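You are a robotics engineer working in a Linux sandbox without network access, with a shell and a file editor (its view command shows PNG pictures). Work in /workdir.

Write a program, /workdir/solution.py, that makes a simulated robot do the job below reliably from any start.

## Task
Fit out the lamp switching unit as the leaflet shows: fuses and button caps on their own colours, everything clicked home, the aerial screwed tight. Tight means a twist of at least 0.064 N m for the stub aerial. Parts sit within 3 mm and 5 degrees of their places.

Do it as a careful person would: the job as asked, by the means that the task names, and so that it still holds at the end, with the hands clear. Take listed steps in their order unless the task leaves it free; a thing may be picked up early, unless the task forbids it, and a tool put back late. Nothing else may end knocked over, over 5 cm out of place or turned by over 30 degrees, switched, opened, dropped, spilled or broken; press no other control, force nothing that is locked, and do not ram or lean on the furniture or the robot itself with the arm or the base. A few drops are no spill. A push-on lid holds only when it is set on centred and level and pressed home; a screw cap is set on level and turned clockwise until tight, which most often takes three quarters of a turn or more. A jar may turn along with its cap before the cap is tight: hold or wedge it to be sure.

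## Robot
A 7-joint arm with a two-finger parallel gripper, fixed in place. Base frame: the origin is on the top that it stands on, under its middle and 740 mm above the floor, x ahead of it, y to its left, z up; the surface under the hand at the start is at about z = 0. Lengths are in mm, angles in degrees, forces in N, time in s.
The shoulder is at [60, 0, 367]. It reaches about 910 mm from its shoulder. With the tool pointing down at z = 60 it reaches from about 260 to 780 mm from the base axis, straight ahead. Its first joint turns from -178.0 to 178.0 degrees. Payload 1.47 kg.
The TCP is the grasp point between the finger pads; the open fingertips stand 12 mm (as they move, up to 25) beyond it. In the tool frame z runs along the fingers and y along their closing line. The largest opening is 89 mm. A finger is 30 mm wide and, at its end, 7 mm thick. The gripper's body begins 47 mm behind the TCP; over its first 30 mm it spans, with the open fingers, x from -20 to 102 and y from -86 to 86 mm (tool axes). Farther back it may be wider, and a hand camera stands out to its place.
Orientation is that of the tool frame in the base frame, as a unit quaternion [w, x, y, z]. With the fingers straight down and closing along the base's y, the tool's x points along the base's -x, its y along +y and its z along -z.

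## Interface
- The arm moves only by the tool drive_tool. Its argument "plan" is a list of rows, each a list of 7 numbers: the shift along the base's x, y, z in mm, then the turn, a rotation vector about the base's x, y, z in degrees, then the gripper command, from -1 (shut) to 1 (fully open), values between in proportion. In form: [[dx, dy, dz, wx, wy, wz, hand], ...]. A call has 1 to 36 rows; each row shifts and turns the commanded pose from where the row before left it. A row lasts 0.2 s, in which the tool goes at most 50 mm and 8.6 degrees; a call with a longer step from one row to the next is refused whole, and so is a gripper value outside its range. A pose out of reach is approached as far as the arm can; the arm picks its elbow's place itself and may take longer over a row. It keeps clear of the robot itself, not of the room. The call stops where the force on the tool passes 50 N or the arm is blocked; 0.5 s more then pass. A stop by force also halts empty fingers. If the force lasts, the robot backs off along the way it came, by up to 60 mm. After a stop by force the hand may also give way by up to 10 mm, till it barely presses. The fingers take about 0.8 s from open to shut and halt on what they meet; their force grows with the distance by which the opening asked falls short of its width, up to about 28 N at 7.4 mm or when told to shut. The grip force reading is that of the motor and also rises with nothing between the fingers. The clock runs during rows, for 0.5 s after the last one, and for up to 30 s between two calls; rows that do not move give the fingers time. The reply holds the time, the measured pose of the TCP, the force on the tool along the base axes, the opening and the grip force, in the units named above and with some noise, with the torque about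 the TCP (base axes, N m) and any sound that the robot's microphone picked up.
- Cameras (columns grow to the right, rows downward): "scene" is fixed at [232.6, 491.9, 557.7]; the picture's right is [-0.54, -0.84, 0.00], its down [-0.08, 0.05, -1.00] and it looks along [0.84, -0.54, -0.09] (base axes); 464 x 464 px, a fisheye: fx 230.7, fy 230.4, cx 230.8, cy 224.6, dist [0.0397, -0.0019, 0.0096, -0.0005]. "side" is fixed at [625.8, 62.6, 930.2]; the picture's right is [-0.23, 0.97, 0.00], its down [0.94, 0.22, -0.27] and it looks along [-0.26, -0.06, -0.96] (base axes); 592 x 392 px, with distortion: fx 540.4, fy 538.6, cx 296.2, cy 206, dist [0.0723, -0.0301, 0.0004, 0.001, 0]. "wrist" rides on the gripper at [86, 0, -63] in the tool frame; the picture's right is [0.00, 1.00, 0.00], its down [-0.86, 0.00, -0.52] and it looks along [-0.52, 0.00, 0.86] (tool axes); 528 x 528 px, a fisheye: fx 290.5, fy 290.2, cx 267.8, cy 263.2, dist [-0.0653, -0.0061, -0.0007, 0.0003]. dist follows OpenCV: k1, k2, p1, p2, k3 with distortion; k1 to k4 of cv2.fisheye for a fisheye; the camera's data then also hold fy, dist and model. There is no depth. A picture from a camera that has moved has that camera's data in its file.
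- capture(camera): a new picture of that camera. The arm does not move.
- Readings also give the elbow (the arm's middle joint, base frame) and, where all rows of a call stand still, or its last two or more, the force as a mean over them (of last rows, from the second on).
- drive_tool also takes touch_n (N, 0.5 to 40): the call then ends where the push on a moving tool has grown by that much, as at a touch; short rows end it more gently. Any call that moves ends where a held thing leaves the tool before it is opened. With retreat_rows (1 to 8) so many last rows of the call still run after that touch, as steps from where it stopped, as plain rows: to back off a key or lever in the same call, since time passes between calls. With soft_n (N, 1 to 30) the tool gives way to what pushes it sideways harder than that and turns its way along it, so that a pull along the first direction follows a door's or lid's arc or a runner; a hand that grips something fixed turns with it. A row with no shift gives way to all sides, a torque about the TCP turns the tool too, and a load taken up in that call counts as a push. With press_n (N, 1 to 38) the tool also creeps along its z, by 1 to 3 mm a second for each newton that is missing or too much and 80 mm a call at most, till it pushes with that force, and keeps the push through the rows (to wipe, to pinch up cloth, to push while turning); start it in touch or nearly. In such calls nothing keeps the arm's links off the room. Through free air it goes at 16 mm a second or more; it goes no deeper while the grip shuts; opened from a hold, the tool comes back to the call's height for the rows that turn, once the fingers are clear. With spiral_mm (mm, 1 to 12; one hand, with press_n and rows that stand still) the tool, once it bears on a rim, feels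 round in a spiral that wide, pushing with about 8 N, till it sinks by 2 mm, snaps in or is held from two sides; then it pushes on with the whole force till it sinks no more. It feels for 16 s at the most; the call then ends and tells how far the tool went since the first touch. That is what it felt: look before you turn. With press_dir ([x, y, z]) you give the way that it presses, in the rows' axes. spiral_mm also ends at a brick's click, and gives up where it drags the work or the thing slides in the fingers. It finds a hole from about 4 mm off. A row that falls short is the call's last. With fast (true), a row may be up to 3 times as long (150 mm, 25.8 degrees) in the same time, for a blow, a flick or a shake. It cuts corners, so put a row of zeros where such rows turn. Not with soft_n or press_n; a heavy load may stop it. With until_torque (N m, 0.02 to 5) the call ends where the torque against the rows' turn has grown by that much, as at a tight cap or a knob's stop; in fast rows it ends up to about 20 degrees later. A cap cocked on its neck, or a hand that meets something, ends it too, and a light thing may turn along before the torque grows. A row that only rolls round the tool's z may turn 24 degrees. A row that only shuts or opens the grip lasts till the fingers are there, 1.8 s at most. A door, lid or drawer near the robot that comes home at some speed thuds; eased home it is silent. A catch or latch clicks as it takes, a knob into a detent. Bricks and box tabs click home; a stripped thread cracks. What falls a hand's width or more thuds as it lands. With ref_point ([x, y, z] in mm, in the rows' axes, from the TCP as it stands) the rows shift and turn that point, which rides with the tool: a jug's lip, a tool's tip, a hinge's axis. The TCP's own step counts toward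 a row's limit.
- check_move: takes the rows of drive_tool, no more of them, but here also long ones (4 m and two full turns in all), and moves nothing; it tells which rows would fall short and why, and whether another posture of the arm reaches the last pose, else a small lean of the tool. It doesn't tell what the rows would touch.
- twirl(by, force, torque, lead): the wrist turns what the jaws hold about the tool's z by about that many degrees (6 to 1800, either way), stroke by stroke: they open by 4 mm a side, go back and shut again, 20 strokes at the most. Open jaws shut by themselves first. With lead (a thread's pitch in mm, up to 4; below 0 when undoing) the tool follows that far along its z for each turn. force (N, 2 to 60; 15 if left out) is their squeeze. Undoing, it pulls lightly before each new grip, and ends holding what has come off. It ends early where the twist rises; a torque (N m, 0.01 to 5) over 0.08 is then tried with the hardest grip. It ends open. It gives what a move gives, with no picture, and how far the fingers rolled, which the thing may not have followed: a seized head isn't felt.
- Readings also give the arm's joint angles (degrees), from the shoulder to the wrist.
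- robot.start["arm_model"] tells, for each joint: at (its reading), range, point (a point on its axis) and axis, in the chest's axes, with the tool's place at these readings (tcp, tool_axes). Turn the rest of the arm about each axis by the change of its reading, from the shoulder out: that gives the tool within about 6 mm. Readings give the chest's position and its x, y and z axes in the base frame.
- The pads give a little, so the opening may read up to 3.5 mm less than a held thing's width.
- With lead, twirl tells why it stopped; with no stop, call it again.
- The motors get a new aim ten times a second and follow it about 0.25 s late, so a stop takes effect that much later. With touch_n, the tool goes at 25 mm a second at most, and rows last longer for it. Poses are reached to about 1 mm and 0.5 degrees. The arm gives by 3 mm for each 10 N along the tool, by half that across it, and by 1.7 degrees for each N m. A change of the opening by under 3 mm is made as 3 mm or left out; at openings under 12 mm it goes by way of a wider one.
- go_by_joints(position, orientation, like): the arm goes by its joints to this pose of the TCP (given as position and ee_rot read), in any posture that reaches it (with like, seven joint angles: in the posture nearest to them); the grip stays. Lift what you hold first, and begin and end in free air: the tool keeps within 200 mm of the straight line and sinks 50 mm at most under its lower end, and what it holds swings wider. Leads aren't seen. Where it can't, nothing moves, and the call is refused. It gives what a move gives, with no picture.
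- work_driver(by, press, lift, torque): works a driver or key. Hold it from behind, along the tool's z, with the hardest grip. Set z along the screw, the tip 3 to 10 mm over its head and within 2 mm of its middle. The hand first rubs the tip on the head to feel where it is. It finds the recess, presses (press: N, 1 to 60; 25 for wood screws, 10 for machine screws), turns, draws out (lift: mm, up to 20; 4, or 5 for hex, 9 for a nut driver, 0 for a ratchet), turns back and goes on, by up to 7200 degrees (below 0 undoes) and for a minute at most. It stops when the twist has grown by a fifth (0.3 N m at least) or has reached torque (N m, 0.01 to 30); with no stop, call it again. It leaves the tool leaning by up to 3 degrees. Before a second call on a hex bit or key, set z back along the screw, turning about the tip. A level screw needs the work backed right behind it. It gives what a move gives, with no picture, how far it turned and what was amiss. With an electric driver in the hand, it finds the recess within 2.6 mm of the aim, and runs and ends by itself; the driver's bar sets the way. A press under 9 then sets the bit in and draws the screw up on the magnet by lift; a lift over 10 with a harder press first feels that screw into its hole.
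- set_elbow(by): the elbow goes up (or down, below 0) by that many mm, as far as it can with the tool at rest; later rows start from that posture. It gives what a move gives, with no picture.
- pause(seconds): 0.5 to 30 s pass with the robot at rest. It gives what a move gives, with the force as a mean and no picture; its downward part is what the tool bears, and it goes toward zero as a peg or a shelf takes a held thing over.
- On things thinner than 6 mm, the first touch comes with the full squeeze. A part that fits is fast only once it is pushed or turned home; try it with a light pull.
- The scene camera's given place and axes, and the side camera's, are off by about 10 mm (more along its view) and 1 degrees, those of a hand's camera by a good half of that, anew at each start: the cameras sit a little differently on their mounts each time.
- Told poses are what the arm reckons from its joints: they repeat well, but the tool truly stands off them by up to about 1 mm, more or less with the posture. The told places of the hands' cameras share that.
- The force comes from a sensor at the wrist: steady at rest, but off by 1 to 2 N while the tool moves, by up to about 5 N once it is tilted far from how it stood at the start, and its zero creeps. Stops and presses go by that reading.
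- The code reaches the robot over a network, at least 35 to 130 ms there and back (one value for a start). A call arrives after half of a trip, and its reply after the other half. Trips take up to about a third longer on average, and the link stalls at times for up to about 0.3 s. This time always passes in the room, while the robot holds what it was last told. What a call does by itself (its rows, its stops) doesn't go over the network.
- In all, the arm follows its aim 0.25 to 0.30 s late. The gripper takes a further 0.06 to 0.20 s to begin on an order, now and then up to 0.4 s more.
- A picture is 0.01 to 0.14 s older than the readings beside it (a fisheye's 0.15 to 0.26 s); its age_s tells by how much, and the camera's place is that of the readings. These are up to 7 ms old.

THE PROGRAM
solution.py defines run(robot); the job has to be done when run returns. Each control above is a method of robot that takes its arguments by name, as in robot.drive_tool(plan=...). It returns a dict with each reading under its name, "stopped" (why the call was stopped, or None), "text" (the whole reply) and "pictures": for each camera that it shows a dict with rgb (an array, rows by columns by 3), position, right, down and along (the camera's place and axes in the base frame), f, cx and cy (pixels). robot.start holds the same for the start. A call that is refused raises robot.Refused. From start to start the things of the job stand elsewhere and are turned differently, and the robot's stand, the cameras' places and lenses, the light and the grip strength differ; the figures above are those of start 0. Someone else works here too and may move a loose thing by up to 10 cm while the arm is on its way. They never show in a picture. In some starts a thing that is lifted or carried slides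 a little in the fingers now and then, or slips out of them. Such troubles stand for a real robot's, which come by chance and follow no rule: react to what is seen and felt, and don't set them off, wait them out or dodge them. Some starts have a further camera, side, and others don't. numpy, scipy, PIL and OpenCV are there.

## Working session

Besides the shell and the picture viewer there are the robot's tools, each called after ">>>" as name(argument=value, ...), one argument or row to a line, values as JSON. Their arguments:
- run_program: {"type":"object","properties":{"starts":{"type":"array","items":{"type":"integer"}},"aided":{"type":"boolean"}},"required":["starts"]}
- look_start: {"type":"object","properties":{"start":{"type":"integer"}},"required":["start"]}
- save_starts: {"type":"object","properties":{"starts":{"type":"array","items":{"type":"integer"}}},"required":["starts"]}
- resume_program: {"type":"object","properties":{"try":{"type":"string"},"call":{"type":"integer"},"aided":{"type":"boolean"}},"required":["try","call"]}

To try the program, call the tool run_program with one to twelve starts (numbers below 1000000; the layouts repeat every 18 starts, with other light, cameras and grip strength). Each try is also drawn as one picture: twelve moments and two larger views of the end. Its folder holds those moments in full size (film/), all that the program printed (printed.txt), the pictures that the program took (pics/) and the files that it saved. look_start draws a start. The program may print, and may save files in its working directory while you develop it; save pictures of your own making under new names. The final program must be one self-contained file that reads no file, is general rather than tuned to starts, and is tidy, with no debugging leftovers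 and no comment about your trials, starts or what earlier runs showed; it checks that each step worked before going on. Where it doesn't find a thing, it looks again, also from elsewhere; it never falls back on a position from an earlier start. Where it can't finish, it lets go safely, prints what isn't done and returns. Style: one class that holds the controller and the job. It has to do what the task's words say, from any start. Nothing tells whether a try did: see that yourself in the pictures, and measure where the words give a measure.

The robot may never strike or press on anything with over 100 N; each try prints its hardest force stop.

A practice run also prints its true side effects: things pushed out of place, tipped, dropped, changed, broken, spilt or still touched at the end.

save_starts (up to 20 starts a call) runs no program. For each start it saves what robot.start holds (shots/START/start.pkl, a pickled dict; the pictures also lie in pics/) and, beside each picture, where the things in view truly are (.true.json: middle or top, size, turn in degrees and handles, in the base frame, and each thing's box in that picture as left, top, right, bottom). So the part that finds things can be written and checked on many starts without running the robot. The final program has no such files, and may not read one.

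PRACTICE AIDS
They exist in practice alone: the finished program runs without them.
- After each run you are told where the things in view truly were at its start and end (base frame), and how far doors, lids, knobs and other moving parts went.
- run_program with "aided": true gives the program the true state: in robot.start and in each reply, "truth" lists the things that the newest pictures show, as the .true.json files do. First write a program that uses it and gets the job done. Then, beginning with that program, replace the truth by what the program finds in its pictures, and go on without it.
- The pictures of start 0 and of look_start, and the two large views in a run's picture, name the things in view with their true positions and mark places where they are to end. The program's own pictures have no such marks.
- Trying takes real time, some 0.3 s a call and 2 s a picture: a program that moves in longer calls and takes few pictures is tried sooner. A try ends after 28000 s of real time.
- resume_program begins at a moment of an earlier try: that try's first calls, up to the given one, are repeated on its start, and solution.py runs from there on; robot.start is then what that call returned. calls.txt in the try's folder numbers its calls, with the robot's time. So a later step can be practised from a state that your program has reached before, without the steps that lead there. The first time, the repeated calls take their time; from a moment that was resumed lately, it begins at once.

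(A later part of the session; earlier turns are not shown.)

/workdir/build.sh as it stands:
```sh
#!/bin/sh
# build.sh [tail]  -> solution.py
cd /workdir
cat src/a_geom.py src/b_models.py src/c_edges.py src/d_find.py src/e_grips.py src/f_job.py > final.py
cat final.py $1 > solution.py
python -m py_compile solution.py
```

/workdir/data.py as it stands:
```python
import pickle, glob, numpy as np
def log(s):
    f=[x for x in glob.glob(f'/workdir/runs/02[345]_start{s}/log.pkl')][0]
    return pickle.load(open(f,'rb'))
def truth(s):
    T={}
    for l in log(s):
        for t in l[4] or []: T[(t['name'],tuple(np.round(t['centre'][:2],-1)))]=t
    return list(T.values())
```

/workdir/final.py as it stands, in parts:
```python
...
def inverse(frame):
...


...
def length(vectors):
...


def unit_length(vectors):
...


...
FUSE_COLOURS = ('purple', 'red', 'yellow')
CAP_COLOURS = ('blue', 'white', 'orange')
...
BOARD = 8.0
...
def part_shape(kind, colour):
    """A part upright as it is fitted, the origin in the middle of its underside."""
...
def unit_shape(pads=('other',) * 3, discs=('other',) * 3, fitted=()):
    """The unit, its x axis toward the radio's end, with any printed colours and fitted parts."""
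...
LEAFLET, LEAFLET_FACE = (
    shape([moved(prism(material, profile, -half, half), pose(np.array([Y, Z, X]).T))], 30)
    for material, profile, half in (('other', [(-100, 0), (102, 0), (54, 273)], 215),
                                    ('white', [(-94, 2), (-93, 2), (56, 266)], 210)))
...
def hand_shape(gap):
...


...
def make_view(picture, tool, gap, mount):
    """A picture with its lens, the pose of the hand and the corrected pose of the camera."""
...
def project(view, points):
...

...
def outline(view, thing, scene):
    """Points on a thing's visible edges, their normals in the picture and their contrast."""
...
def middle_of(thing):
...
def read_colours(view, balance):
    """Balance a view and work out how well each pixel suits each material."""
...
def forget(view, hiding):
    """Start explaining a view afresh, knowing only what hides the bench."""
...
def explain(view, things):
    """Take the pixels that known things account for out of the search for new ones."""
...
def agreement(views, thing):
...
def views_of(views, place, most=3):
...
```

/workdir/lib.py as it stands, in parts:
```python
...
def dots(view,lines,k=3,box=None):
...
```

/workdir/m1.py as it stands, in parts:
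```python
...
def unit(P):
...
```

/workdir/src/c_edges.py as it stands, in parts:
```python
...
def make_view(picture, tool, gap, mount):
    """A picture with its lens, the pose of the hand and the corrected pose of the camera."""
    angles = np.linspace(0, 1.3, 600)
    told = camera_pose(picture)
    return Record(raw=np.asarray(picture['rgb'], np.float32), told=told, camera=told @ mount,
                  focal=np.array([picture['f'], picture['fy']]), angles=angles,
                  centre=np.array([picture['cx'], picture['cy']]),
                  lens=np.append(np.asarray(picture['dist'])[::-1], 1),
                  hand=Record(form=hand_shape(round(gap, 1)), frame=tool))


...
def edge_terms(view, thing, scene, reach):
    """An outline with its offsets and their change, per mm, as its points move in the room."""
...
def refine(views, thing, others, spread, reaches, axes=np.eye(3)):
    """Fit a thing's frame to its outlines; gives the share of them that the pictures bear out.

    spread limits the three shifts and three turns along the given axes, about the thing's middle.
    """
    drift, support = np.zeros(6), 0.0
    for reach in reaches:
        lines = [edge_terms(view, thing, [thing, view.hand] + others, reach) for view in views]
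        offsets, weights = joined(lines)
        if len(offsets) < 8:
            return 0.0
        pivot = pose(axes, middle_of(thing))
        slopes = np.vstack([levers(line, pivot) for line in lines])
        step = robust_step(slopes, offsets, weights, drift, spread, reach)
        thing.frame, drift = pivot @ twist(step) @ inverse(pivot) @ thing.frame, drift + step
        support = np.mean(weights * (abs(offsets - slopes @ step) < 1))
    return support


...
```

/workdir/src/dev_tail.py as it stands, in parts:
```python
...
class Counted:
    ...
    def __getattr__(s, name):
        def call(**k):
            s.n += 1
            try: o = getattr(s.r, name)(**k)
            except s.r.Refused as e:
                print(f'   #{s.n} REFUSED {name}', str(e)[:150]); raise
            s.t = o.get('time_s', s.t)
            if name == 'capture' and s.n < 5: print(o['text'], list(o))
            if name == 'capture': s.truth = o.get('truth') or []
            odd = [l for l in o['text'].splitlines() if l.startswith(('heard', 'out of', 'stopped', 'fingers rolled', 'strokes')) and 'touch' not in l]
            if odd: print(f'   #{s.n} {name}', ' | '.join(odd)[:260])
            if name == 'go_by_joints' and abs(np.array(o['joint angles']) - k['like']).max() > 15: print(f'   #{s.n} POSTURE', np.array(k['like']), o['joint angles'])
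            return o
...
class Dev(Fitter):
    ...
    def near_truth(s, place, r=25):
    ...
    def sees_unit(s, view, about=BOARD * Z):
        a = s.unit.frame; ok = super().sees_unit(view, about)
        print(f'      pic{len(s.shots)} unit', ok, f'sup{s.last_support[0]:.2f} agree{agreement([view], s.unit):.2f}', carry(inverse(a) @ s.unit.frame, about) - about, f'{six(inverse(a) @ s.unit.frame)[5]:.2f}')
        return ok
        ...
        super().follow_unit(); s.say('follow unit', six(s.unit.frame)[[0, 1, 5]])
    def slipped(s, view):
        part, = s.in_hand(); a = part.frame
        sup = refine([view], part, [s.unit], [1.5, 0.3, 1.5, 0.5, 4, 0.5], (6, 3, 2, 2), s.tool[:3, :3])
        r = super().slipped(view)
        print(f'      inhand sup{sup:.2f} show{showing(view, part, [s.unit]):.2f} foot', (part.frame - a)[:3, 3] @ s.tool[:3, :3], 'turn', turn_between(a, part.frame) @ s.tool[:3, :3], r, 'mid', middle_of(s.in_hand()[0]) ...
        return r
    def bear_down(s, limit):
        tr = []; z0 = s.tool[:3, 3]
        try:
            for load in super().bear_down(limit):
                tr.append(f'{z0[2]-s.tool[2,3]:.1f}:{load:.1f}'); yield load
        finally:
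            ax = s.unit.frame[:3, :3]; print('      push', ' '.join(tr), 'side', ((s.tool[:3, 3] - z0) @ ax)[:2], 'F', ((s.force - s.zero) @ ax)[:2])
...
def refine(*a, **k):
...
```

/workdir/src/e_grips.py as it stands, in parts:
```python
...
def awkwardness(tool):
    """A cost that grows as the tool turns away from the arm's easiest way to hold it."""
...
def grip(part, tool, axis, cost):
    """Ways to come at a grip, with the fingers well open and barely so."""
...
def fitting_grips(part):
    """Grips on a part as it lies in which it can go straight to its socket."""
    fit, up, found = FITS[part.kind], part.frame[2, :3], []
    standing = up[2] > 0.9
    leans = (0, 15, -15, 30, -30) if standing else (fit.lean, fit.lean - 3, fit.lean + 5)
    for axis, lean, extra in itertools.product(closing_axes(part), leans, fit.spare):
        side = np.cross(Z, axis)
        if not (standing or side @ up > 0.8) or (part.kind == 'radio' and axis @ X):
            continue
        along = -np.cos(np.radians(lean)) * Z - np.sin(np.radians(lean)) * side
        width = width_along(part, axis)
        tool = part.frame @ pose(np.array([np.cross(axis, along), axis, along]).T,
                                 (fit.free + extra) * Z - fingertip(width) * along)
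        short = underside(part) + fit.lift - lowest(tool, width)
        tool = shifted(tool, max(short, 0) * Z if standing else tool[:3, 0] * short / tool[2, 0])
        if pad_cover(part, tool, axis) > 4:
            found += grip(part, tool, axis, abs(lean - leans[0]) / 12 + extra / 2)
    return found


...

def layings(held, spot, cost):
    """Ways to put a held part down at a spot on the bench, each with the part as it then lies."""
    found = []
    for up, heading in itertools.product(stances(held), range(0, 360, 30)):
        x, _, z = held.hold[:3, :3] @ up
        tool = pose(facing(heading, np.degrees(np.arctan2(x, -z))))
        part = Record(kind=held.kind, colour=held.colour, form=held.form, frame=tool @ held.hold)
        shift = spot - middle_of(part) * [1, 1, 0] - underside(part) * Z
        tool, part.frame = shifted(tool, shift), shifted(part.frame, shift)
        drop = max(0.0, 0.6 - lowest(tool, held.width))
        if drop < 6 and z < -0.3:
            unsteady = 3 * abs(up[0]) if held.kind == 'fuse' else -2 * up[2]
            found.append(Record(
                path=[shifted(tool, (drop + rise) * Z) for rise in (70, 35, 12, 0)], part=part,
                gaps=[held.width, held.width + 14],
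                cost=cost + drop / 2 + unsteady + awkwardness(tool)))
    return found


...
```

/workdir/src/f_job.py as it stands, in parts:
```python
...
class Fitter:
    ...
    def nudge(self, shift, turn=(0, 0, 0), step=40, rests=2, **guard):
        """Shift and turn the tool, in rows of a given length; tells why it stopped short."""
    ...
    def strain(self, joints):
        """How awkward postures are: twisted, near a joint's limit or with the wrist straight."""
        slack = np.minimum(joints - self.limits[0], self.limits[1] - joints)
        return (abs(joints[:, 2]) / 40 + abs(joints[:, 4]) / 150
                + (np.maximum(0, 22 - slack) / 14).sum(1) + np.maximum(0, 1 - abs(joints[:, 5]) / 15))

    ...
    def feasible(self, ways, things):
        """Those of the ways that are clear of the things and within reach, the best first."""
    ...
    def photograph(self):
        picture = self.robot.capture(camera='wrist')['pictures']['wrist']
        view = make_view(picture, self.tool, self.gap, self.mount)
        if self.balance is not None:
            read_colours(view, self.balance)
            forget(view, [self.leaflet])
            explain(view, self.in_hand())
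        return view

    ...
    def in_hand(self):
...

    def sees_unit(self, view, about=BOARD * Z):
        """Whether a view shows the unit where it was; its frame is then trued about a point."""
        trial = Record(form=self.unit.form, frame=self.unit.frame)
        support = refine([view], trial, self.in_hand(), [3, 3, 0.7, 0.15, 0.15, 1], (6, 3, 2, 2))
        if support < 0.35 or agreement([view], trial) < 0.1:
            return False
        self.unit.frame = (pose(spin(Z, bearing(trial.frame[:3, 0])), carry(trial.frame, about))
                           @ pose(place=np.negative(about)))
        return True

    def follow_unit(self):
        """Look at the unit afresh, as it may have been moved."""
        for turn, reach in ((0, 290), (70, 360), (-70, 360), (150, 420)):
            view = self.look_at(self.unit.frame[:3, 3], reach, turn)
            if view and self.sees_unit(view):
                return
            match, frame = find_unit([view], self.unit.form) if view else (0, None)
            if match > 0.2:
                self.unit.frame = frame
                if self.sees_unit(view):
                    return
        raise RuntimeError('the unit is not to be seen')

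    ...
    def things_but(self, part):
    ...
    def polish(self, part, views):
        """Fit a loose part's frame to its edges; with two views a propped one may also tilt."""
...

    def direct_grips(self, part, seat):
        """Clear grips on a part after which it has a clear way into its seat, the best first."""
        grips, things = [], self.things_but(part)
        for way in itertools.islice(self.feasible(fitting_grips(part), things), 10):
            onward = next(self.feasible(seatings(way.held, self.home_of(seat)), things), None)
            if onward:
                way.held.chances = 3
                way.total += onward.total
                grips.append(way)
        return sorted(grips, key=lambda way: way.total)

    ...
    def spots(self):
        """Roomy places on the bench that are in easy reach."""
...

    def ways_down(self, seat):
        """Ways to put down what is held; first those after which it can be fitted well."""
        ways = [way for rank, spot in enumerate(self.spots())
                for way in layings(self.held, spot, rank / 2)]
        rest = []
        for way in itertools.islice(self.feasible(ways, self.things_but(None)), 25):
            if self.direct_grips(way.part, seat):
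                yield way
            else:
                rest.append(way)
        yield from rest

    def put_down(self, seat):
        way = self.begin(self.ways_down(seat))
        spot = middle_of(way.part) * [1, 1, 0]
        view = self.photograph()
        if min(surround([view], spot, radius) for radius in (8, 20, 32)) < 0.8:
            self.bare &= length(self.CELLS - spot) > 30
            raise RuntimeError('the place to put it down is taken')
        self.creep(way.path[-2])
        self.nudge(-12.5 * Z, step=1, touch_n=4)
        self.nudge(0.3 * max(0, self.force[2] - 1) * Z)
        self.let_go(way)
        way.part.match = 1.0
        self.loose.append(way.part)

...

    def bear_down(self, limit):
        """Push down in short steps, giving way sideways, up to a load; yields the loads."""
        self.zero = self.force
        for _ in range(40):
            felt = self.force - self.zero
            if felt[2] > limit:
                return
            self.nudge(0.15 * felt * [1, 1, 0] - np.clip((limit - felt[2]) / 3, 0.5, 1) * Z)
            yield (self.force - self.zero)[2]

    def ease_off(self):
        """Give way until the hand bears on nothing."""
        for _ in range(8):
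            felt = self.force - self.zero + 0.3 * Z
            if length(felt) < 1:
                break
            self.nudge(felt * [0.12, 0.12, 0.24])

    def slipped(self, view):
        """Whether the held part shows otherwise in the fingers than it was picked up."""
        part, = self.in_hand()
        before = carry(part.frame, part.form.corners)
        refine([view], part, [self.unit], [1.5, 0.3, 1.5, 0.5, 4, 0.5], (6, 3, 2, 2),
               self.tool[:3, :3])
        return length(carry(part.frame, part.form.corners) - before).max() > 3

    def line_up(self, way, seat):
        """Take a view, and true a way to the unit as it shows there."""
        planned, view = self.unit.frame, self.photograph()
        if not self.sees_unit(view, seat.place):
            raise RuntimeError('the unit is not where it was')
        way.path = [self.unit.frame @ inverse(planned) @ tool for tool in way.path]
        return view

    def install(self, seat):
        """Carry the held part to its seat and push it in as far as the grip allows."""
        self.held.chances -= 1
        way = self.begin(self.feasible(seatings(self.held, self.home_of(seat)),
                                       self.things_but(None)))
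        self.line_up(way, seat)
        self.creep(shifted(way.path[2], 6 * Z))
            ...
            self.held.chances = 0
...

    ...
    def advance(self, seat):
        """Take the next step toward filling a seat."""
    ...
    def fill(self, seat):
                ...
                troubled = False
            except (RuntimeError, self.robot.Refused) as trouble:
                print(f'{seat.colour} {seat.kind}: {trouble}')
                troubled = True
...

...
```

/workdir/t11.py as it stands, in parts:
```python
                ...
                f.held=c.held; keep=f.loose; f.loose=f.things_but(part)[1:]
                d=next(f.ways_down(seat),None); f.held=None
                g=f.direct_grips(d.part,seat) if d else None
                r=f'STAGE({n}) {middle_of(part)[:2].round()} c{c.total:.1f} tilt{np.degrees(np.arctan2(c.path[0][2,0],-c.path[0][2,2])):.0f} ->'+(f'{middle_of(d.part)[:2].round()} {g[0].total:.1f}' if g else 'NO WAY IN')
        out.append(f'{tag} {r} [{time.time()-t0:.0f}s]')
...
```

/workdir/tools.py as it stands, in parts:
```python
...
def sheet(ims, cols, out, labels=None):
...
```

>>> run_program(
  starts=[0],
  aided=true,
)

```text
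start 0: the program ran to its end; ended at 546 s after 366 calls; force stops 0; side effects: none; picture: runs/027_start0/film.png
truly, at the start (base frame, mm): lamp switching unit middle [313.0, -137.0, 11.0], turned 47.0 degrees; relay middle [238.0, -36.0, 11.0], turned -134.0 degrees; relay middle [305.0, 128.0, 11.0], turned 77.0 degrees; relay middle [560.0, -147.0, 11.0], turned -13.0 degrees; purple fuse middle [510.0, -110.0, 3.0], turned -44.0 degrees; red fuse middle [564.0, -232.0, 3.0], turned 79.0 degrees; yellow fuse middle [504.0, -34.0, 3.0], turned 89.0 degrees; blue button cap middle [384.0, 74.0, 7.0], turned 19.0 degrees; white button cap middle [220.0, 73.0, 7.0], turned -3.0 degrees; orange button cap middle [248.0, 200.0, 7.0], turned -37.0 degrees; radio board middle [665.0, -149.0, 6.0], turned -42.0 degrees; stub aerial middle [502.0, -254.0, 6.0], turned -106.0 degrees; leaflet middle [649.0, 115.0, 133.0], turned -57.0 degrees
truly, at the end (base frame, mm): lamp switching unit middle [313.0, -137.0, 11.0], turned 47.0 degrees; relay middle [238.0, -36.0, 11.0], turned -134.0 degrees; relay middle [305.0, 128.0, 11.0], turned 77.0 degrees; relay middle [560.0, -147.0, 11.0], turned -13.0 degrees; purple fuse middle [264.0, -203.0, 18.0], turned -133.0 degrees; red fuse middle [303.0, -161.0, 18.0], turned -133.0 degrees; yellow fuse middle [342.0, -118.0, 17.0], turned -133.0 degrees; blue button cap middle [384.0, 74.0, 7.0], turned 19.0 degrees; white button cap middle [220.0, 73.0, 7.0], turned -3.0 degrees; orange button cap middle [248.0, 200.0, 7.0], turned -37.0 degrees; radio board middle [665.0, -149.0, 6.0], turned -42.0 degrees; stub aerial middle [502.0, -254.0, 6.0], turned -106.0 degrees; leaflet middle [649.0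, 115.0, 133.0], turned -57.0 degrees
 -2.5] F [-1.   2.4]
      pic44 unit True sup0.81 agree0.51 [ 0.2 -0.1  0.2] 0.01
#362 t541/600 gauge pic44 yellow fuse rise 1.0 fast True ['1.00*0.59', '0.97*0.59', '0.95*0.59', '0.97*0.59', '0.24*0.37', '0.26*0.21'] [('yellow fuse', [342.0, -118.0, 17.0], -133.0, 2)]
Traceback (most recent call last):
  File "solution.py", line 1888, in run
    try: f.work()
         ~~~~~~^^
  File "solution.py", line 1771, in work
    self.fill(seat)
    ~~~~~~~~~^^^^^^
  File "solution.py", line 1747, in fill
    self.advance(seat)
    ~~~~~~~~~~~~^^^^^^
  File "solution.py", line 1827, in advance
    super().advance(seat)
    ~~~~~~~~~~~~~~~^^^^^^
  File "solution.py", line 1734, in advance
    self.fetch(seat)
    ~~~~~~~~~~^^^^^^
  File "solution.py", line 1533, in fetch
    part = self.find(seat)
  File "solution.py", line 1836, in find
    p = super().find(seat); s.say('FOUND', brief(p), 'propped' * bool(s.props_of(p)), s.near_truth(middle_of(p))); return p
  File "solution.py", line 1496, in find
    found = suited(self.take_stock([view], lambda at: length(at - place) < 130 and (
                   ~~~~~~~~~~~~~~~^^^^^^^^^^^^^^^^^^^^^^^^^^^^^^^^^^^^^^^^^^^^^^^^^^
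  File "solution.py", line 1832, in take_stock
    f = super().take_stock(views, wanted)
  File "solution.py", line 1435, in take_stock
    self.polish(part, views_of(views, middle_of(part), 2))
    ~~~~~~~~~~~^^^^^^^^^^^^^^^^^^^^^^^^^^^^^^^^^^^^^^^^^^^
  File "solution.py", line 1455, in polish
    part.support = refine(views, part, near, [3, 3, 3, 12, 12, 8] if free
                   ~~~~~~^^^^^^^^^^^^^^^^^^^^^^^^^^^^^^^^^^^^^^^^^^^^^^^^
  File "solution.py", line 1872, in refine
    r = _refine(*a, **k); Dev.last_support[0] = r; return r
  File "solution.py", line 480, in refine
    offsets, weights = joined(lines)
                       ~~~~~~^^^^^^^
  File "solution.py", line 457, in joined
    return (np.concatenate([line.offsets for line in lines]),
            ~~~~~~~~~~~~~~^^^^^^^^^^^^^^^^^^^^^^^^^^^^^^^^^^
ValueError: need at least one array to concatenate

#366 t546/606 END [('f', 0.6), ('f', 0.5), ('f', 1.0), ('c', None), ('c', None), ('c', None), ('r', None), ('r', None), ('r', None), ('r', None), ('a', None)]
```

```bash
cd /workdir && cut -c1-330 runs/027_start0/printed.txt | head -110; ls runs/027_start0/pics | head -8
```

```text
taken ['stopped', 'text', 'taken', 'truth', 'pictures']
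#11 t16/25 survey 6 unit [ 316.8 -141.5   47.5] leaflet [649.8 115.  -57.3]
#19 t34/49 study (('purple', 'red', 'yellow'), ('blue', 'white', 'orange')) mount [0.05, -2.42, -9.63, -0.09, -0.06, 0.07] unit [ 313.4 -136.6   -0.1    0.    -0.    47.3] leaflet [650.7 113.7 -56.5]
      blurel[ 559.6 -146.8   10.5] up[ 0.  1. -0.] m0.40 s0.86 | blurel[239.1 -35.4  10.5] up[-0.  1.  0.] m0.38 s0.94 | racrac[ 644.3 -249.3    6.5] up[0. 0. 1.] m0.31 s0.43 | blurel[305.6 128.3  10.5] up[ 0.  1. -0.] m0.38 s0.84 | braaer[ 502.2 -254.2    6. ] up[-0.   1.  -0.1] m0.44 s0.68 | blucap[384.3  74.4   6.5] up[0. 0. 
      pic10 stock: blurel[ 558.7 -146.6   10.5] up[-0.  1. -0.] m0.52 s0.91 | purfus[ 508.9 -109.7    2.5] up[-0.  1.  0.] m0.49 s0.70 | braaer[ 501.4 -253.7    6. ] up[ 0.   1.  -0.1] m0.43 s0.93 | yelfus[503.7 -33.2   2.5] up[-0.  1. -0.] m0.31 s0.68
#22 t43/57 FOUND purfus[ 508.9 -109.7    2.5] up[-0.  1.  0.] m0.49 s0.70  [('purple fuse', [510.0, -110.0, 3.0], -44.0, 90)]
#26 t51/65 pick pic11 purfus[ 510.2 -109.8    2.5] up[-0.  1.  0.] m0.49 s0.78 direct [ 496. -125.   26.] h47 t59 gap31 q [ -46.   32.    1.  131.   79.   60. -161.]
   #32 drive_tool stopped in row 10: the force on the tool changed by as much as was asked; the commanded pose now lies on the row's line, as far along as the tool got
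      gap 18.7 hold-planned [ 0. -0. -0.] [-0.4 -0.  -0.3]
      pic12 unit True sup0.82 agree0.52 [-0.5  0.7 -0.2] -0.12
      pic13 unit True sup0.77 agree0.38 [-0.4  0.2  0.3] -0.03
      inhand sup0.88 show0.23 foot [ 0.1  0.6 -1.3] turn [-0.2 -4.1  0.1] False mid [ 263.8 -202.9   33.2] [('purple fuse', [263.0, -203.0, 33.0], -133.0, 0)]
#43 t79/95 insert purple fuse [ 280. -219.   48.] h-43 t-31 lean [-0.   0.5] short 0 q [-43.  28.  -1. 132.  -0.  51.  -1.]
   #62 drive_tool heard: snap
      push 1.0:0.0 1.9:0.0 2.3:1.9 3.2:2.3 3.6:3.1 4.4:4.7 4.7:6.0 5.8:7.0 6.2:8.7 6.4:9.2 6.8:11.2 7.6:13.7 9.1:9.8 9.2:11.9 11.6:8.8 11.8:11.6 12.0:14.7 side [ 0.8 -0.2] F [-1.   0.7]
      pic14 unit True sup0.80 agree0.52 [ 0.3 -0.7  0. ] 0.04
#73 t116/137 gauge pic14 purple fuse rise 0.6 fast True ['0.96*0.91', '0.96*0.91', '0.96*0.91', '0.44*0.89', '0.22*0.53', '0.21*0.53'] [('purple fuse', [264.0, -203.0, 17.0], -133.0, 3)]
      pic15 stock: redrad[ 665.1 -148.6    6. ] up[ 0. -0.  1.] m0.36 s0.78 | blurel[ 555.1 -151.6   10.5] up[-0.  1.  0.] m0.50 s0.62 | redfus[ 563.4 -232.2    2.5] up[0. 1. 0.] m0.49 s0.81 | braaer[ 502.4 -254.4    6. ] up[-0.   1.  -0.1] m0.47 s0.90
#76 t120/142 FOUND redfus[ 563.4 -232.2    2.5] up[0. 1. 0.] m0.49 s0.81  [('red fuse', [564.0, -232.0, 3.0], 79.0, 90)]
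#79 t125/146 pick pic16 redfus[ 563.2 -232.1    2.5] up[0. 1. 0.] m0.49 s0.78 CARRY [ 563. -232.   26.] h-11 t0 gap31 q [-27.  36.   2. 108.  -2.  35. -12.]
   #85 drive_tool stopped in row 12: the force on the tool changed by as much as was asked; the commanded pose now lies on the row's line, as far along as the tool got
      gap 18.7 hold-planned [-0.  -0.3 -0. ] [-0.4  0.   0.2]
   #95 drive_tool stopped in row 14: the force on the tool changed by as much as was asked; the commanded pose now lies on the row's line, as far along as the tool got
#98 t158/178 put down redfus[ 400.  -280.     2.6] up[0. 1. 0.] m1.00 s0.00
      pic18 stock: braaer[ 503.3 -252.5    6. ] up[ 0.   1.  -0.1] m0.61 s0.71 | redfus[ 401.6 -279.6    2.5] up[-0.  1. -0.] m0.52 s0.75
#102 t163/184 FOUND redfus[ 401.6 -279.6    2.5] up[-0.  1. -0.] m0.52 s0.75  [('red fuse', [401.0, -281.0, 3.0], 30.0, 90)]
#106 t168/189 pick pic19 redfus[ 400.8 -280.7    2.5] up[-0.  1. -0.] m0.52 s0.76 CARRY [ 405. -288.   26.] h-60 t0 gap31 q [-38.  22.  -2. 133.   1.  24.  20.]
   #112 drive_tool stopped in row 10: the force on the tool changed by as much as was asked; the commanded pose now lies on the row's line, as far along as the tool got
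      gap 18.7 hold-planned [0.  0.5 0. ] [-0.5 -0.  -0. ]
#125 t200/218 put down redfus[ 400.  -280.     2.5] up[ 0.  1. -0.] m1.00 s0.00
      pic21 stock: braaer[ 502.  -253.7    6. ] up[ 0.   1.  -0.1] m0.58 s0.73 | redfus[ 400.3 -280.5    2.5] up[ 0.  1. -0.] m0.52 s0.76
#129 t204/223 FOUND redfus[ 400.3 -280.5    2.5] up[ 0.  1. -0.] m0.52 s0.76  [('red fuse', [401.0, -281.0, 3.0], 30.0, 90)]
#135 t214/231 pick pic22 redfus[ 401.5 -281.3    2.5] up[ 0.  1. -0.] m0.52 s0.72 direct [ 411. -298.   27.] h120 t54 gap31 q [ -55.   83.   26.   32.  -10.  120. -159.]
   #141 drive_tool stopped in row 11: the force on the tool changed by as much as was asked; the commanded pose now lies on the row's line, as far along as the tool got
      gap 18.7 hold-planned [ 0.  -0.2 -0. ] [ 0.1 -0.   0.1]
      pic23 unit True sup0.80 agree0.49 [-0.2  0.4 -0.1] 0.07
      pic24 unit True sup0.71 agree0.42 [-0.   0.2  0.1] 0.02
      inhand sup0.60 show0.32 foot [-0.4 -0.1  1. ] turn [ 0.1 -3.2 -0.1] False mid [ 302.6 -160.2   33.2] [('red fuse', [302.0, -159.0, 32.0], -133.0, 1)]
#152 t242/261 insert red fuse [ 320. -177.   47.] h-43 t-36 lean [0.  0.6] short 0 q [-36.  32.  -0. 127.   4.  57.   3.]
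   #168 drive_tool heard: snap
      push 0.8:0.4 1.6:1.7 2.1:2.5 2.7:4.0 3.4:5.4 3.5:6.1 4.2:6.9 4.6:8.3 5.3:10.8 5.6:12.0 6.3:14.2 9.3:7.1 10.0:7.8 10.2:9.3 10.4:12.4 10.6:15.2 side [ 0.5 -0.9] F [0.1 0.2]
      pic25 unit True sup0.79 agree0.47 [ 0.3 -0.4 -0. ] -0.00
#182 t278/314 gauge pic25 red fuse rise 0.5 fast True ['1.00*0.80', '1.00*0.80', '0.49*0.71', '0.26*0.48', '0.26*0.49', '0.19*0.24'] [('red fuse', [303.0, -161.0, 18.0], -133.0, 2)]
      pic26 stock: yelfus[503.5 -33.4   2.5] up[-0.  1. -0.] m0.36 s0.75
#186 t284/319 FOUND yelfus[503.5 -33.4   2.5] up[-0.  1. -0.] m0.36 s0.75  [('yellow fuse', [504.0, -34.0, 3.0], 89.0, 90)]
#190 t289/324 pick pic27 yelfus[504.  -33.8   2.5] up[-0.  1.  0.] m0.36 s0.76 CARRY [512. -34.  26.] h-0 t0 gap31 q [ -6.  23.   2. 132.  -2.  25.  -2.]
   #196 drive_tool stopped in row 12: the force on the tool changed by as much as was asked; the commanded pose now lies on the row's line, as far along as the tool got
      gap 18.7 hold-planned [-0.  -0.2  0. ] [-0.2 -0.  -0.1]
#207 t320/353 put down yelfus[ 400.  -280.     2.6] up[-0.  1.  0.] m1.00 s0.00
      pic29 stock: braaer[ 501.5 -254.5    6. ] up[ 0.   1.  -0.1] m0.60 s0.71 | yelfus[ 400.  -280.9    2.5] up[-0.  1. -0.] m0.59 s0.67
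#211 t324/358 FOUND yelfus[ 400.  -280.9    2.5] up[-0.  1. -0.] m0.59 s0.67  [('yellow fuse', [401.0, -281.0, 3.0], 30.0, 90)]
#215 t329/364 pick pic30 yelfus[ 400.6 -280.     2.5] up[-0.  1. -0.] m0.59 s0.84 CARRY [ 405. -287.   26.] h-60 t0 gap31 q [-39.  22.  -1. 133.   1.  24.  19.]
   #221 drive_tool stopped in row 13: the force on the tool changed by as much as was asked; the commanded pose now lies on the row's line, as far along as the tool got
      gap 18.7 hold-planned [-0.   0.2 -0. ] [-0.3  0.  -0.4]
   #231 drive_tool stopped in row 14: the force on the tool changed by as much as was asked; the commanded pose now lies on the row's line, as far along as the tool got
#234 t362/395 put down yelfus[ 400.  -280.     2.5] up[ 0.  1. -0.] m1.00 s0.00
      pic32 stock: braaer[ 501.5 -252.9    6. ] up[ 0.   1.  -0.1] m0.59 s0.73 | yelfus[ 400.4 -280.2    2.5] up[-0.  1. -0.] m0.61 s0.63
#238 t366/400 FOUND yelfus[ 400.4 -280.2    2.5] up[-0.  1. -0.] m0.61 s0.63  [('yellow fuse', [401.0, -281.0, 3.0], 30.0, 90)]
#244 t376/407 pick pic33 yelfus[ 401.6 -281.1    2.5] up[-0.  1. -0.] m0.61 s0.67 direct [ 411. -298.   27.] h120 t54 gap31 q [ -55.   82.   25.   33.   -9.  119. -160.]
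   #250 drive_tool stopped in row 11: the force on the tool changed by as much as was asked; the commanded pose now lies on the row's line, as far along as the tool got
      gap 18.7 hold-planned [-0.   0.4  0. ] [0.1 0.  0.6]
      pic34 unit True sup0.73 agree0.49 [-0.4  0.5  0.3] -0.03
      pic35 unit True sup0.64 agree0.43 [-0.2 -0.1 -0.1] 0.01
      inhand sup0.71 show0.31 foot [ 1.2 -0.  -1.1] turn [ 0.  -7.5 -0.1] True mid [ 341.8 -118.3   34.2] [('yellow fuse', [341.0, -118.0, 33.0], -132.0, 1)]
yellow fuse: it has shifted in the fingers
      pic36 unit True sup0.79 agree0.53 [ 1.5 -0.7 -0.4] 0.05
#264 t407/439 follow unit [ 313.7 -136.3   47.3]
   #269 drive_tool stopped in row 14: the force on the tool changed by as much as was asked; the commanded pose now lies on the row's line, as far along as the tool got
#272 t423/455 put down yelfus[ 400.  -280.     2.6] up[-0.  1. -0.] m1.00 s0.00
      pic38 stock: braaer[ 502.8 -253.3    6. ] up[ 0.   1.  -0.1] m0.60 s0.72 | yelfus[ 400.5 -279.4    2.5] up[-0.  1.  0.] m0.64 s0.80
#276 t428/461 FOUND yelfus[ 400.5 -279.4    2.5] up[-0.  1.  0.] m0.64 s0.80  [('yellow fuse', [400.0, -280.0, 3.0], -90.0, 90)]
#280 t433/466 pick pic39 yelfus[ 400.7 -280.3    2.5] up[-0.  1. -0.] m0.64 s0.59 direct [ 381. -280.   27.] h1 t54 gap31 q [-81.  47.  -1. 143. -74. -56. -12.]
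   #285 drive_tool stopped in row 11: the force on the tool changed by as much as was asked; the commanded pose now lies on the row's line, as far along as the tool got
      gap 18.7 hold-planned [ 0.   0.2 -0. ] [-0.3 -0.  -0.1]
      pic40 unit True sup0.71 agree0.48 [-1.   0.   0.6] 0.02
      pic41 unit True sup0.65 agree0.42 [-0.1  0.8 -0.1] -0.06
      inhand sup0.63 show0.22 foot [-0.4  0.2 -0.7] turn [-0.1 -5.7  0. ] False mid [ 342.9 -118.5   33.1] [('yellow fuse', [343.0, -118.0, 33.0], -133.0, 0)]
#298 t461/495 insert yellow fuse [ 360. -134.   47.] h-43 t-36 lean [0.  0.6] short 2.8 q [-29.  34.   0. 124.   9.  58.   6.]
      push 1.3:0.0 2.1:0.1 2.1:0.1 3.1:0.1 4.3:0.1 5.2:0.0 6.2:0.1 side [ 0.1 -0. ] F [-0.1 -0.1]
      push 1.2:-0.1 2.2:0.1 2.8:0.1 3.4:2.5 4.5:3.3 5.4:4.2 5.8:4.9 6.2:5.5 7.0:7.0 7.3:8.3 7.7:10.5 7.9:11.7 8.6:13.9 10.6:12.2 side [ 0.5 -0.9] F [-0.9  0.4]
      pic42 unit True sup0.70 agree0.46 [ 0.  -0.4 -0.2] 0.00
#334 t506/557 gauge pic42 yellow fuse rise 3.3 fast False ['0.37*0.42', '0.98*0.52', '0.96*0.52', '1.00*0.52', '0.22*0.32', '0.20*0.32'] [('yellow fuse', [342.0, -117.0, 20.0], -133.0, 6)]
#334 t506/557 PRESS yellow fuse
      pic43 unit True sup0.83 agree0.51 [-0.2  0.5 -0.7] 0.06
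#338 t511/562 gauge pic43 yellow fuse rise 4.8 fast False ['0.46*0.58', '0.94*0.61', '0.96*0.61', '0.91*0.61', '0.91*0.61', '0.18*0.43'] [('yellow fuse', [342.0, -117.0, 20.0], -133.0, 6)]
   #351 drive_tool heard: snap
      push 1.0:0.1 2.0:0.0 3.3:-0.1 4.2:-0.1 4.8:1.1 5.2:4.5 5.2:5.1 5.6:7.0 6.8:7.1 7.4:9.5 7.5:10.7 7.6:13.2 7.8:16.3 7.8:18.7 7.9:21.2 7.9:21.4 8.0:23.9 8.0:26.7 side [-0.1 -2.5] F [-1.   2.4]
      pic44 unit True sup0.81 agree0.51 [ 0.2 -0.1  0.2] 0.01
#362 t541/600 gauge pic44 yellow fuse rise 1.0 fast True ['1.00*0.59', '0.97*0.59', '0.95*0.59', '0.97*0.59', '0.24*0.37', '0.26*0.21'] [('yellow fuse', [342.0, -118.0, 17.0], -133.0, 2)]
Traceback (most recent call last):
  File "solution.py", line 1888, in run
    try: f.work()
         ~~~~~~^^
  File "solution.py", line 1771, in work
    self.fill(seat)
    ~~~~~~~~~^^^^^^
  File "solution.py", line 1747, in fill
    self.advance(seat)
    ~~~~~~~~~~~~^^^^^^
  File "solution.py", line 1827, in advance
    super().advance(seat)
    ~~~~~~~~~~~~~~~^^^^^^
  File "solution.py", line 1734, in advance
    self.fetch(seat)
    ~~~~~~~~~~^^^^^^
  File "solution.py", line 1533, in fetch
    part = self.find(seat)
  File "solution.py", line 1836, in find
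    p = super().find(seat); s.say('FOUND', brief(p), 'propped' * bool(s.props_of(p)), s.near_truth(middle_of(p))); return p
  File "solution.py", line 1496, in find
000_scene.json
000_scene.png
000_side.json
000_side.png
000_wrist.json
000_wrist.png
004_wrist.json
004_wrist.png
```

```bash
cd /workdir && ls runs/027_start0/pics | tail -3; cat runs/027_start0/pics/004_wrist.json | head -30; cat >> lib.py <<'EOF'
import json
from PIL import Image
def shots(run):
    "views of a logged run; index = pic number (1-based)"
    S=pickle.load(open(f'/workdir/runs/{run}/shots.pkl','rb')); files=sorted(glob.glob(f'/workdir/runs/{run}/pics/*_wrist.png'))
    files=files[len(files)-len(S):]
    for s,f in zip(S,files): s['file']=f
    return [None]+S
def view_of(S,i,mount=None):
    s=S[i]; last=S[-1]; pic=json.load(open(s['file'][:-3]+'json')); pic['rgb']=np.array(Image.open(s['file']).convert('RGB'))
    v=make_view(pic,s['tool'],s['gap'],last['mount'] if mount is None else mount); read_colours(v,last['balance']); forget(v,[Record(form=LEAFLET,frame=last['leaflet'])]); return v
def crop(v,place,half,k,lines=()):
    c=project(v,place); return dots(v,lines,k,(c[0]-half,c[1]-half,2*half,2*half))
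EOF
cat > t14.py <<'EOF'
from lib import *
S=shots('027_start0'); ims=[]
for i in (12,13,24,35,41):
    v=view_of(S,i); k,c,h=S[i]['held']; p=Record(form=part_shape(k,c),frame=S[i]['tool']@h); u=Record(form=unit_shape(FUSE_COLOURS,CAP_COLOURS),frame=S[i]['unit'])
    ims.append(crop(v,middle_of(p),45,4)); ims.append(crop(v,middle_of(p),45,4,[outline(v,p,[p,v.hand,u])]))
sheet(ims[::2]+ims[1::2],5,'tmp/a.png')
EOF
python t14.py
```

```text
407_wrist.png
411_wrist.json
411_wrist.png
{"position": [118.4, -301.7, 383.3], "right": [0.9843, -0.1766, 0.0038], "down": [-0.1533, -0.8436, 0.5147], "along": [-0.0877, -0.5072, -0.8574], "f": 290.5, "cx": 267.8, "cy": 263.2, "fy": 290.2, "dist": [-0.0653, -0.0061, -0.0007, 0.0003], "model": "fisheye", "age_s": 0.222}
```

View /workdir/tmp/a.png

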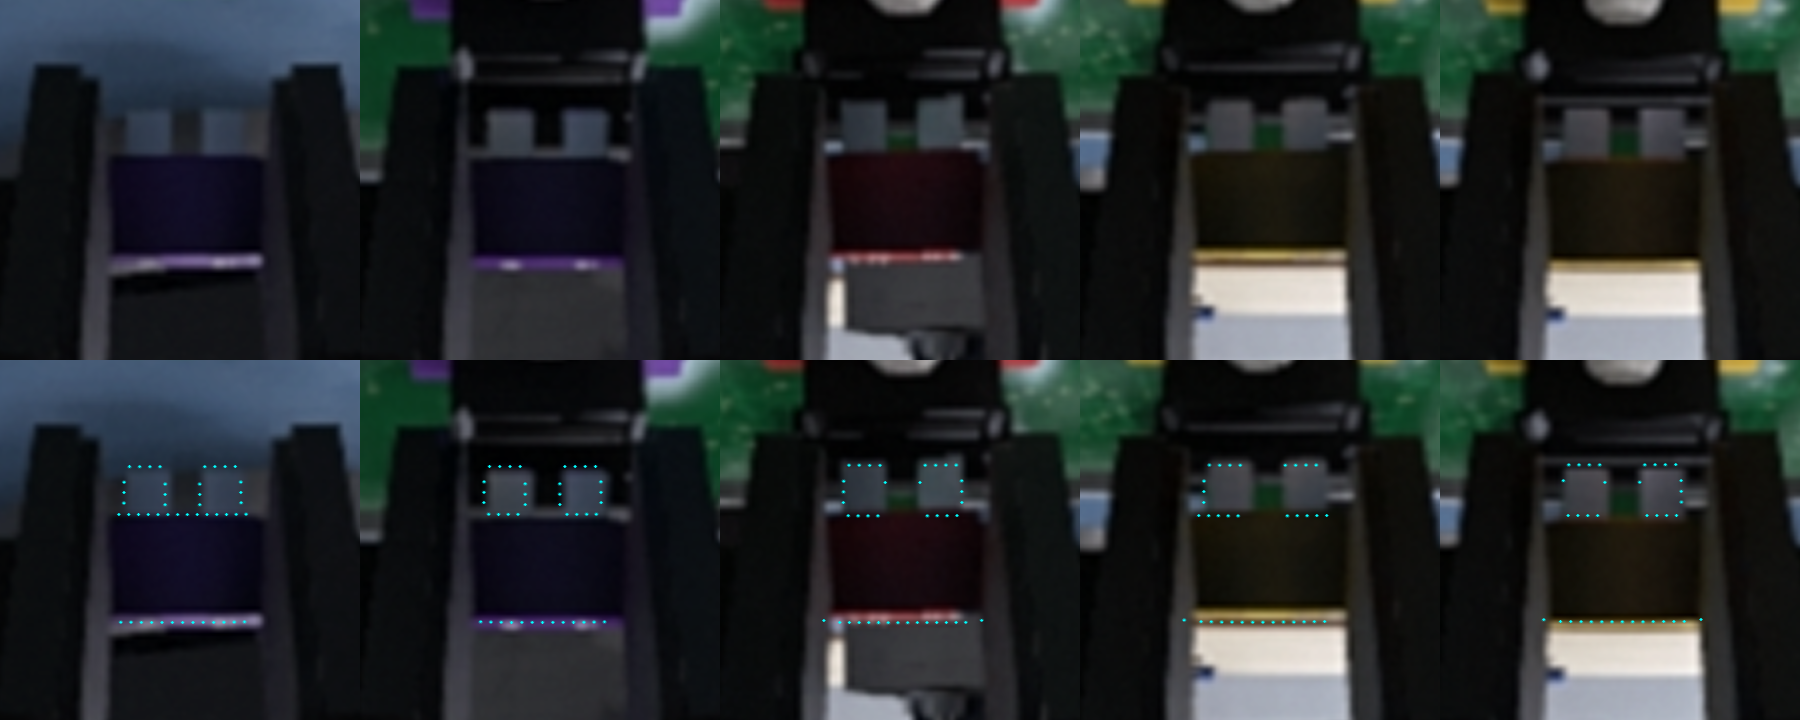

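```bash
cd /workdir && python - <<'EOF'
p='src/f_job.py'; s=open(p).read()
def rep(a,b):
    global s
    assert s.count(a)==1,(s.count(a),a); s=s.replace(a,b)
rep("self.polish(part, views_of(views, middle_of(part), 2))","self.polish(part, part.views[:2])")
rep('''        return (abs(joints[:, 2]) / 40 + abs(joints[:, 4]) / 150
''','''        return (abs(joints[:, 2]) / 40 + abs(joints[:, 4]) / 150 + (55 - joints[:, 3]).clip(0) / 12
''')
old=s[s.index("    def ways_down(self, seat):"):s.index("    def put_down(self, seat):")]
rep(old,'''    def ways_down(self, seat):
        """Ways to put down what is held; first those after which it is best fitted."""
        ways = []
        for spot in self.spots():
            for way in self.feasible(layings(self.held, spot), self.things_but(None)):
                way.total += min([grip.total for grip in self.direct_grips(way.part, seat, 2)] + [30])
                ways.append(way)
            if any(way.total < 9.5 for way in ways):
                break
        return sorted(ways, key=lambda way: way.total)

''')
rep("    def direct_grips(self, part, seat):","    def direct_grips(self, part, seat, most=6):")
rep("self.feasible(fitting_grips(part), things), 10):","self.feasible(fitting_grips(part), things), most):")
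old=s[s.index("    def bear_down(self, limit):"):s.index("    def ease_off(self):")]
rep(old,'''    def bear_down(self, limit):
        """Push straight down in short steps, up to a load; yields the load after each step.

        The hand gives way where it is guided sideways. A leaning hand also bends sideways under
        the load, which is made up for.
        """
        self.zero, before, along = self.force, 0.0, self.tool[:3, 2]
        for _ in range(40):
            felt = self.force - self.zero
            side, load = felt * [1, 1, 0], felt[2]
            if load > limit:
                return
            give = unit_length(side) * max(0, length(side) - 0.15 * max(load, 2))
            bend = along * [1, 1, 0] * along[2] * (load - before)
            self.nudge(0.15 * (give - bend) - np.clip((limit - load) / 3, 0.5, 1) * Z)
            before = load
            yield (self.force - self.zero)[2]

''')
old=s[s.index("    def slipped(self, view):"):s.index("    def install(self, seat):")]
rep(old,'''    def slipped(self, view):
        """Whether the held part shows elsewhere in the fingers than where it was picked up."""
        part, = self.in_hand()
        before = part.frame
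        support = refine([view], part, [self.unit], [0.5, 3, 0.01, 0.01, 0.01, 0.01], (8, 4, 2, 2),
                         view.camera[:3, :3])
        return support < 0.3 or length((part.frame - before)[:3, 3]) > 2

    def line_up(self, way, seat):
        """Take a view, and true a way to the unit as it shows there and in the way's last view."""
        planned, view = self.unit.frame, self.photograph()
        way.views = getattr(way, 'views', []) + [view]
        if not self.sees_unit(way.views[-2:], seat.place):
            raise RuntimeError('the unit is not where it was')
        way.path = [self.unit.frame @ inverse(planned) @ tool for tool in way.path]
        return view

''')
rep('''    def sees_unit(self, view, about=BOARD * Z):
        """Whether a view shows the unit where it was; its frame is then trued about a point."""''','''    def sees_unit(self, views, about=BOARD * Z):
        """Whether views show the unit where it was; its frame is then trued about a point."""''')
rep('''        support = refine([view], trial, self.in_hand(), [3, 3, 0.7, 0.15, 0.15, 1], (6, 3, 2, 2))
        if support < 0.35 or agreement([view], trial) < 0.1:''','''        support = refine(views, trial, [], [3, 3, 0.7, 0.15, 0.15, 1], (6, 3, 2, 2))
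        if support < 0.45 or agreement(views[-1:], trial) < 0.2:''')
s=s.replace("self.sees_unit(view)","self.sees_unit([view])")
rep('''        view = make_view(picture, self.tool, self.gap, self.mount)
        if self.balance is not None:
            read_colours(view, self.balance)
            forget(view, [self.leaflet])
            explain(view, self.in_hand())
''','''        view = make_view(picture, self.tool, self.gap, self.mount)
        view.load = self.in_hand()
        if self.balance is not None:
            read_colours(view, self.balance)
            forget(view, [self.leaflet] + view.load)
''')
rep('''        refine([view], part, [self.unit], [0.5''' if False else '''        part, = self.in_hand()
        before = part.frame
''','''        part = view.load.pop()
        before = part.frame
''')
rep("        if not self.sees_unit([view]):" if False else "except (RuntimeError, self.robot.Refused) as trouble:\n                print(f'{seat","except (RuntimeError, ValueError, self.robot.Refused) as trouble:\n                print(f'{seat")
open(p,'w').write(s)

p='src/c_edges.py'; s=open(p).read()
rep("hand=Record(form=hand_shape(round(gap, 1)), frame=tool))","hand=Record(form=hand_shape(round(gap, 1)), frame=tool), load=[])")
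rep("lines = [edge_terms(view, thing, [thing, view.hand] + others, reach) for view in views]","lines = [edge_terms(view, thing, [thing, view.hand] + view.load + others, reach)\n                 for view in views]")
open(p,'w').write(s)

p='src/e_grips.py'; s=open(p).read()
rep("(fit.lean, fit.lean - 3, fit.lean + 5)","(fit.lean, fit.lean - 3)")
rep("def layings(held, spot, cost):","def layings(held, spot):")
rep("cost=cost + drop / 2 + unsteady + awkwardness(tool)))","cost=drop / 2 + unsteady))")
open(p,'w').write(s)

p='src/dev_tail.py'; s=open(p).read()
rep("\n            if name == 'capture' and s.n < 5: print(o['text'], list(o))","")
rep("and 'touch' not in l]","and 'as much as was asked' not in l]")
rep("agreement([view], s.unit)","agreement(view[-1:], s.unit)")
old=s[s.index("    def slipped(s, view):"):s.index("    def bear_down(s, limit):")]
rep(old,'''    def slipped(s, view):
        part = view.load[0]; a = part.frame; r = super().slipped(view)
        print(f'      inhand sup{s.last_support[0]:.2f} shift', (part.frame - a)[:3, 3] @ view.camera[:3, :2], r, 'mid', middle_of(s.in_hand()[0]), s.near_truth(middle_of(part), 14))
        return r
''')
rep('''        super().advance(seat)
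''','''        try: super().advance(seat)
        except ValueError: print(traceback.format_exc()); raise
''')
open(p,'w').write(s)
EOF
sed -i "s/d=next(f.ways_down(seat),None)/d=next(iter(f.ways_down(seat)),None)/; s/{g\[0\].total:.1f}' if g/{d.total:.1f} q{g[0].posture.round()}' if g/" t11.py
./build.sh src/dev_tail.py; OMP_NUM_THREADS=1 python t11.py 0 2 5 | sed 's/| /\n/g' | grep STAGE
```

```text
fusr STAGE(0) [ 564. -232.] c1.5 tilt0 ->[ 410. -270.] 4.6 q[-13.  56.   0.  83. -35.  91. 154.] [2s] 
fusy STAGE(0) [505. -33.] c1.5 tilt0 ->[ 410. -270.] 4.6 q[-13.  56.  -0.  83. -35.  91. 154.] [2s] 
relb STAGE(0) [239. -36.] c3.3 tilt-12 ->[ 410. -270.] 3.8 q[-14.  51.  -0.  90. -34.  84. 154.] [2s] 
radr STAGE(0) [ 666. -148.] c2.1 tilt12 ->[ 410. -270.] 2.0 q[-38.  22.   0. 135.   0.  24.  22.] [3s] 
2 fusp STAGE(0) [ 509. -366.] c1.2 tilt0 ->[ 180. -380.] 7.3 q[-38.  65. -25.  72.  -4.  99. 150.] [2s] 
fusr STAGE(0) [ 483. -306.] c1.3 tilt0 ->[ 180. -380.] 8.1 q[-38.  65. -25.  72.  -4.  99. 150.] [2s] 
fusy STAGE(0) [ 697. -336.] c2.4 tilt12 ->[ 180. -380.] 8.0 q[-125.   52.   25.  103.   24.   76. -147.] [2s] 
fusr STAGE(0) [ 247. -684.] c6.3 tilt12 ->[ -80. -370.] 5.1 q[-72.  61. -25.  81.  -8.  93. 148.] [3s] 
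fusy STAGE(0) [  73. -466.] c1.4 tilt0 ->[ -80. -370.] 4.7 q[-72.  64. -25.  76.  -8.  97. 148.] [2s] 
relb STAGE(0) [ 276. -215.] c1.7 tilt0 ->[ -80. -370.] 4.9 q[-149.   59.   -0.   99. -130.  -66.   21.] [2s] 
relb STAGE(0) [187.   5.] c2.7 tilt-24 ->[ -80. -370.] 4.3 q[-62.  46.   0. 151.  76. -55.  20.] [3s] 
```

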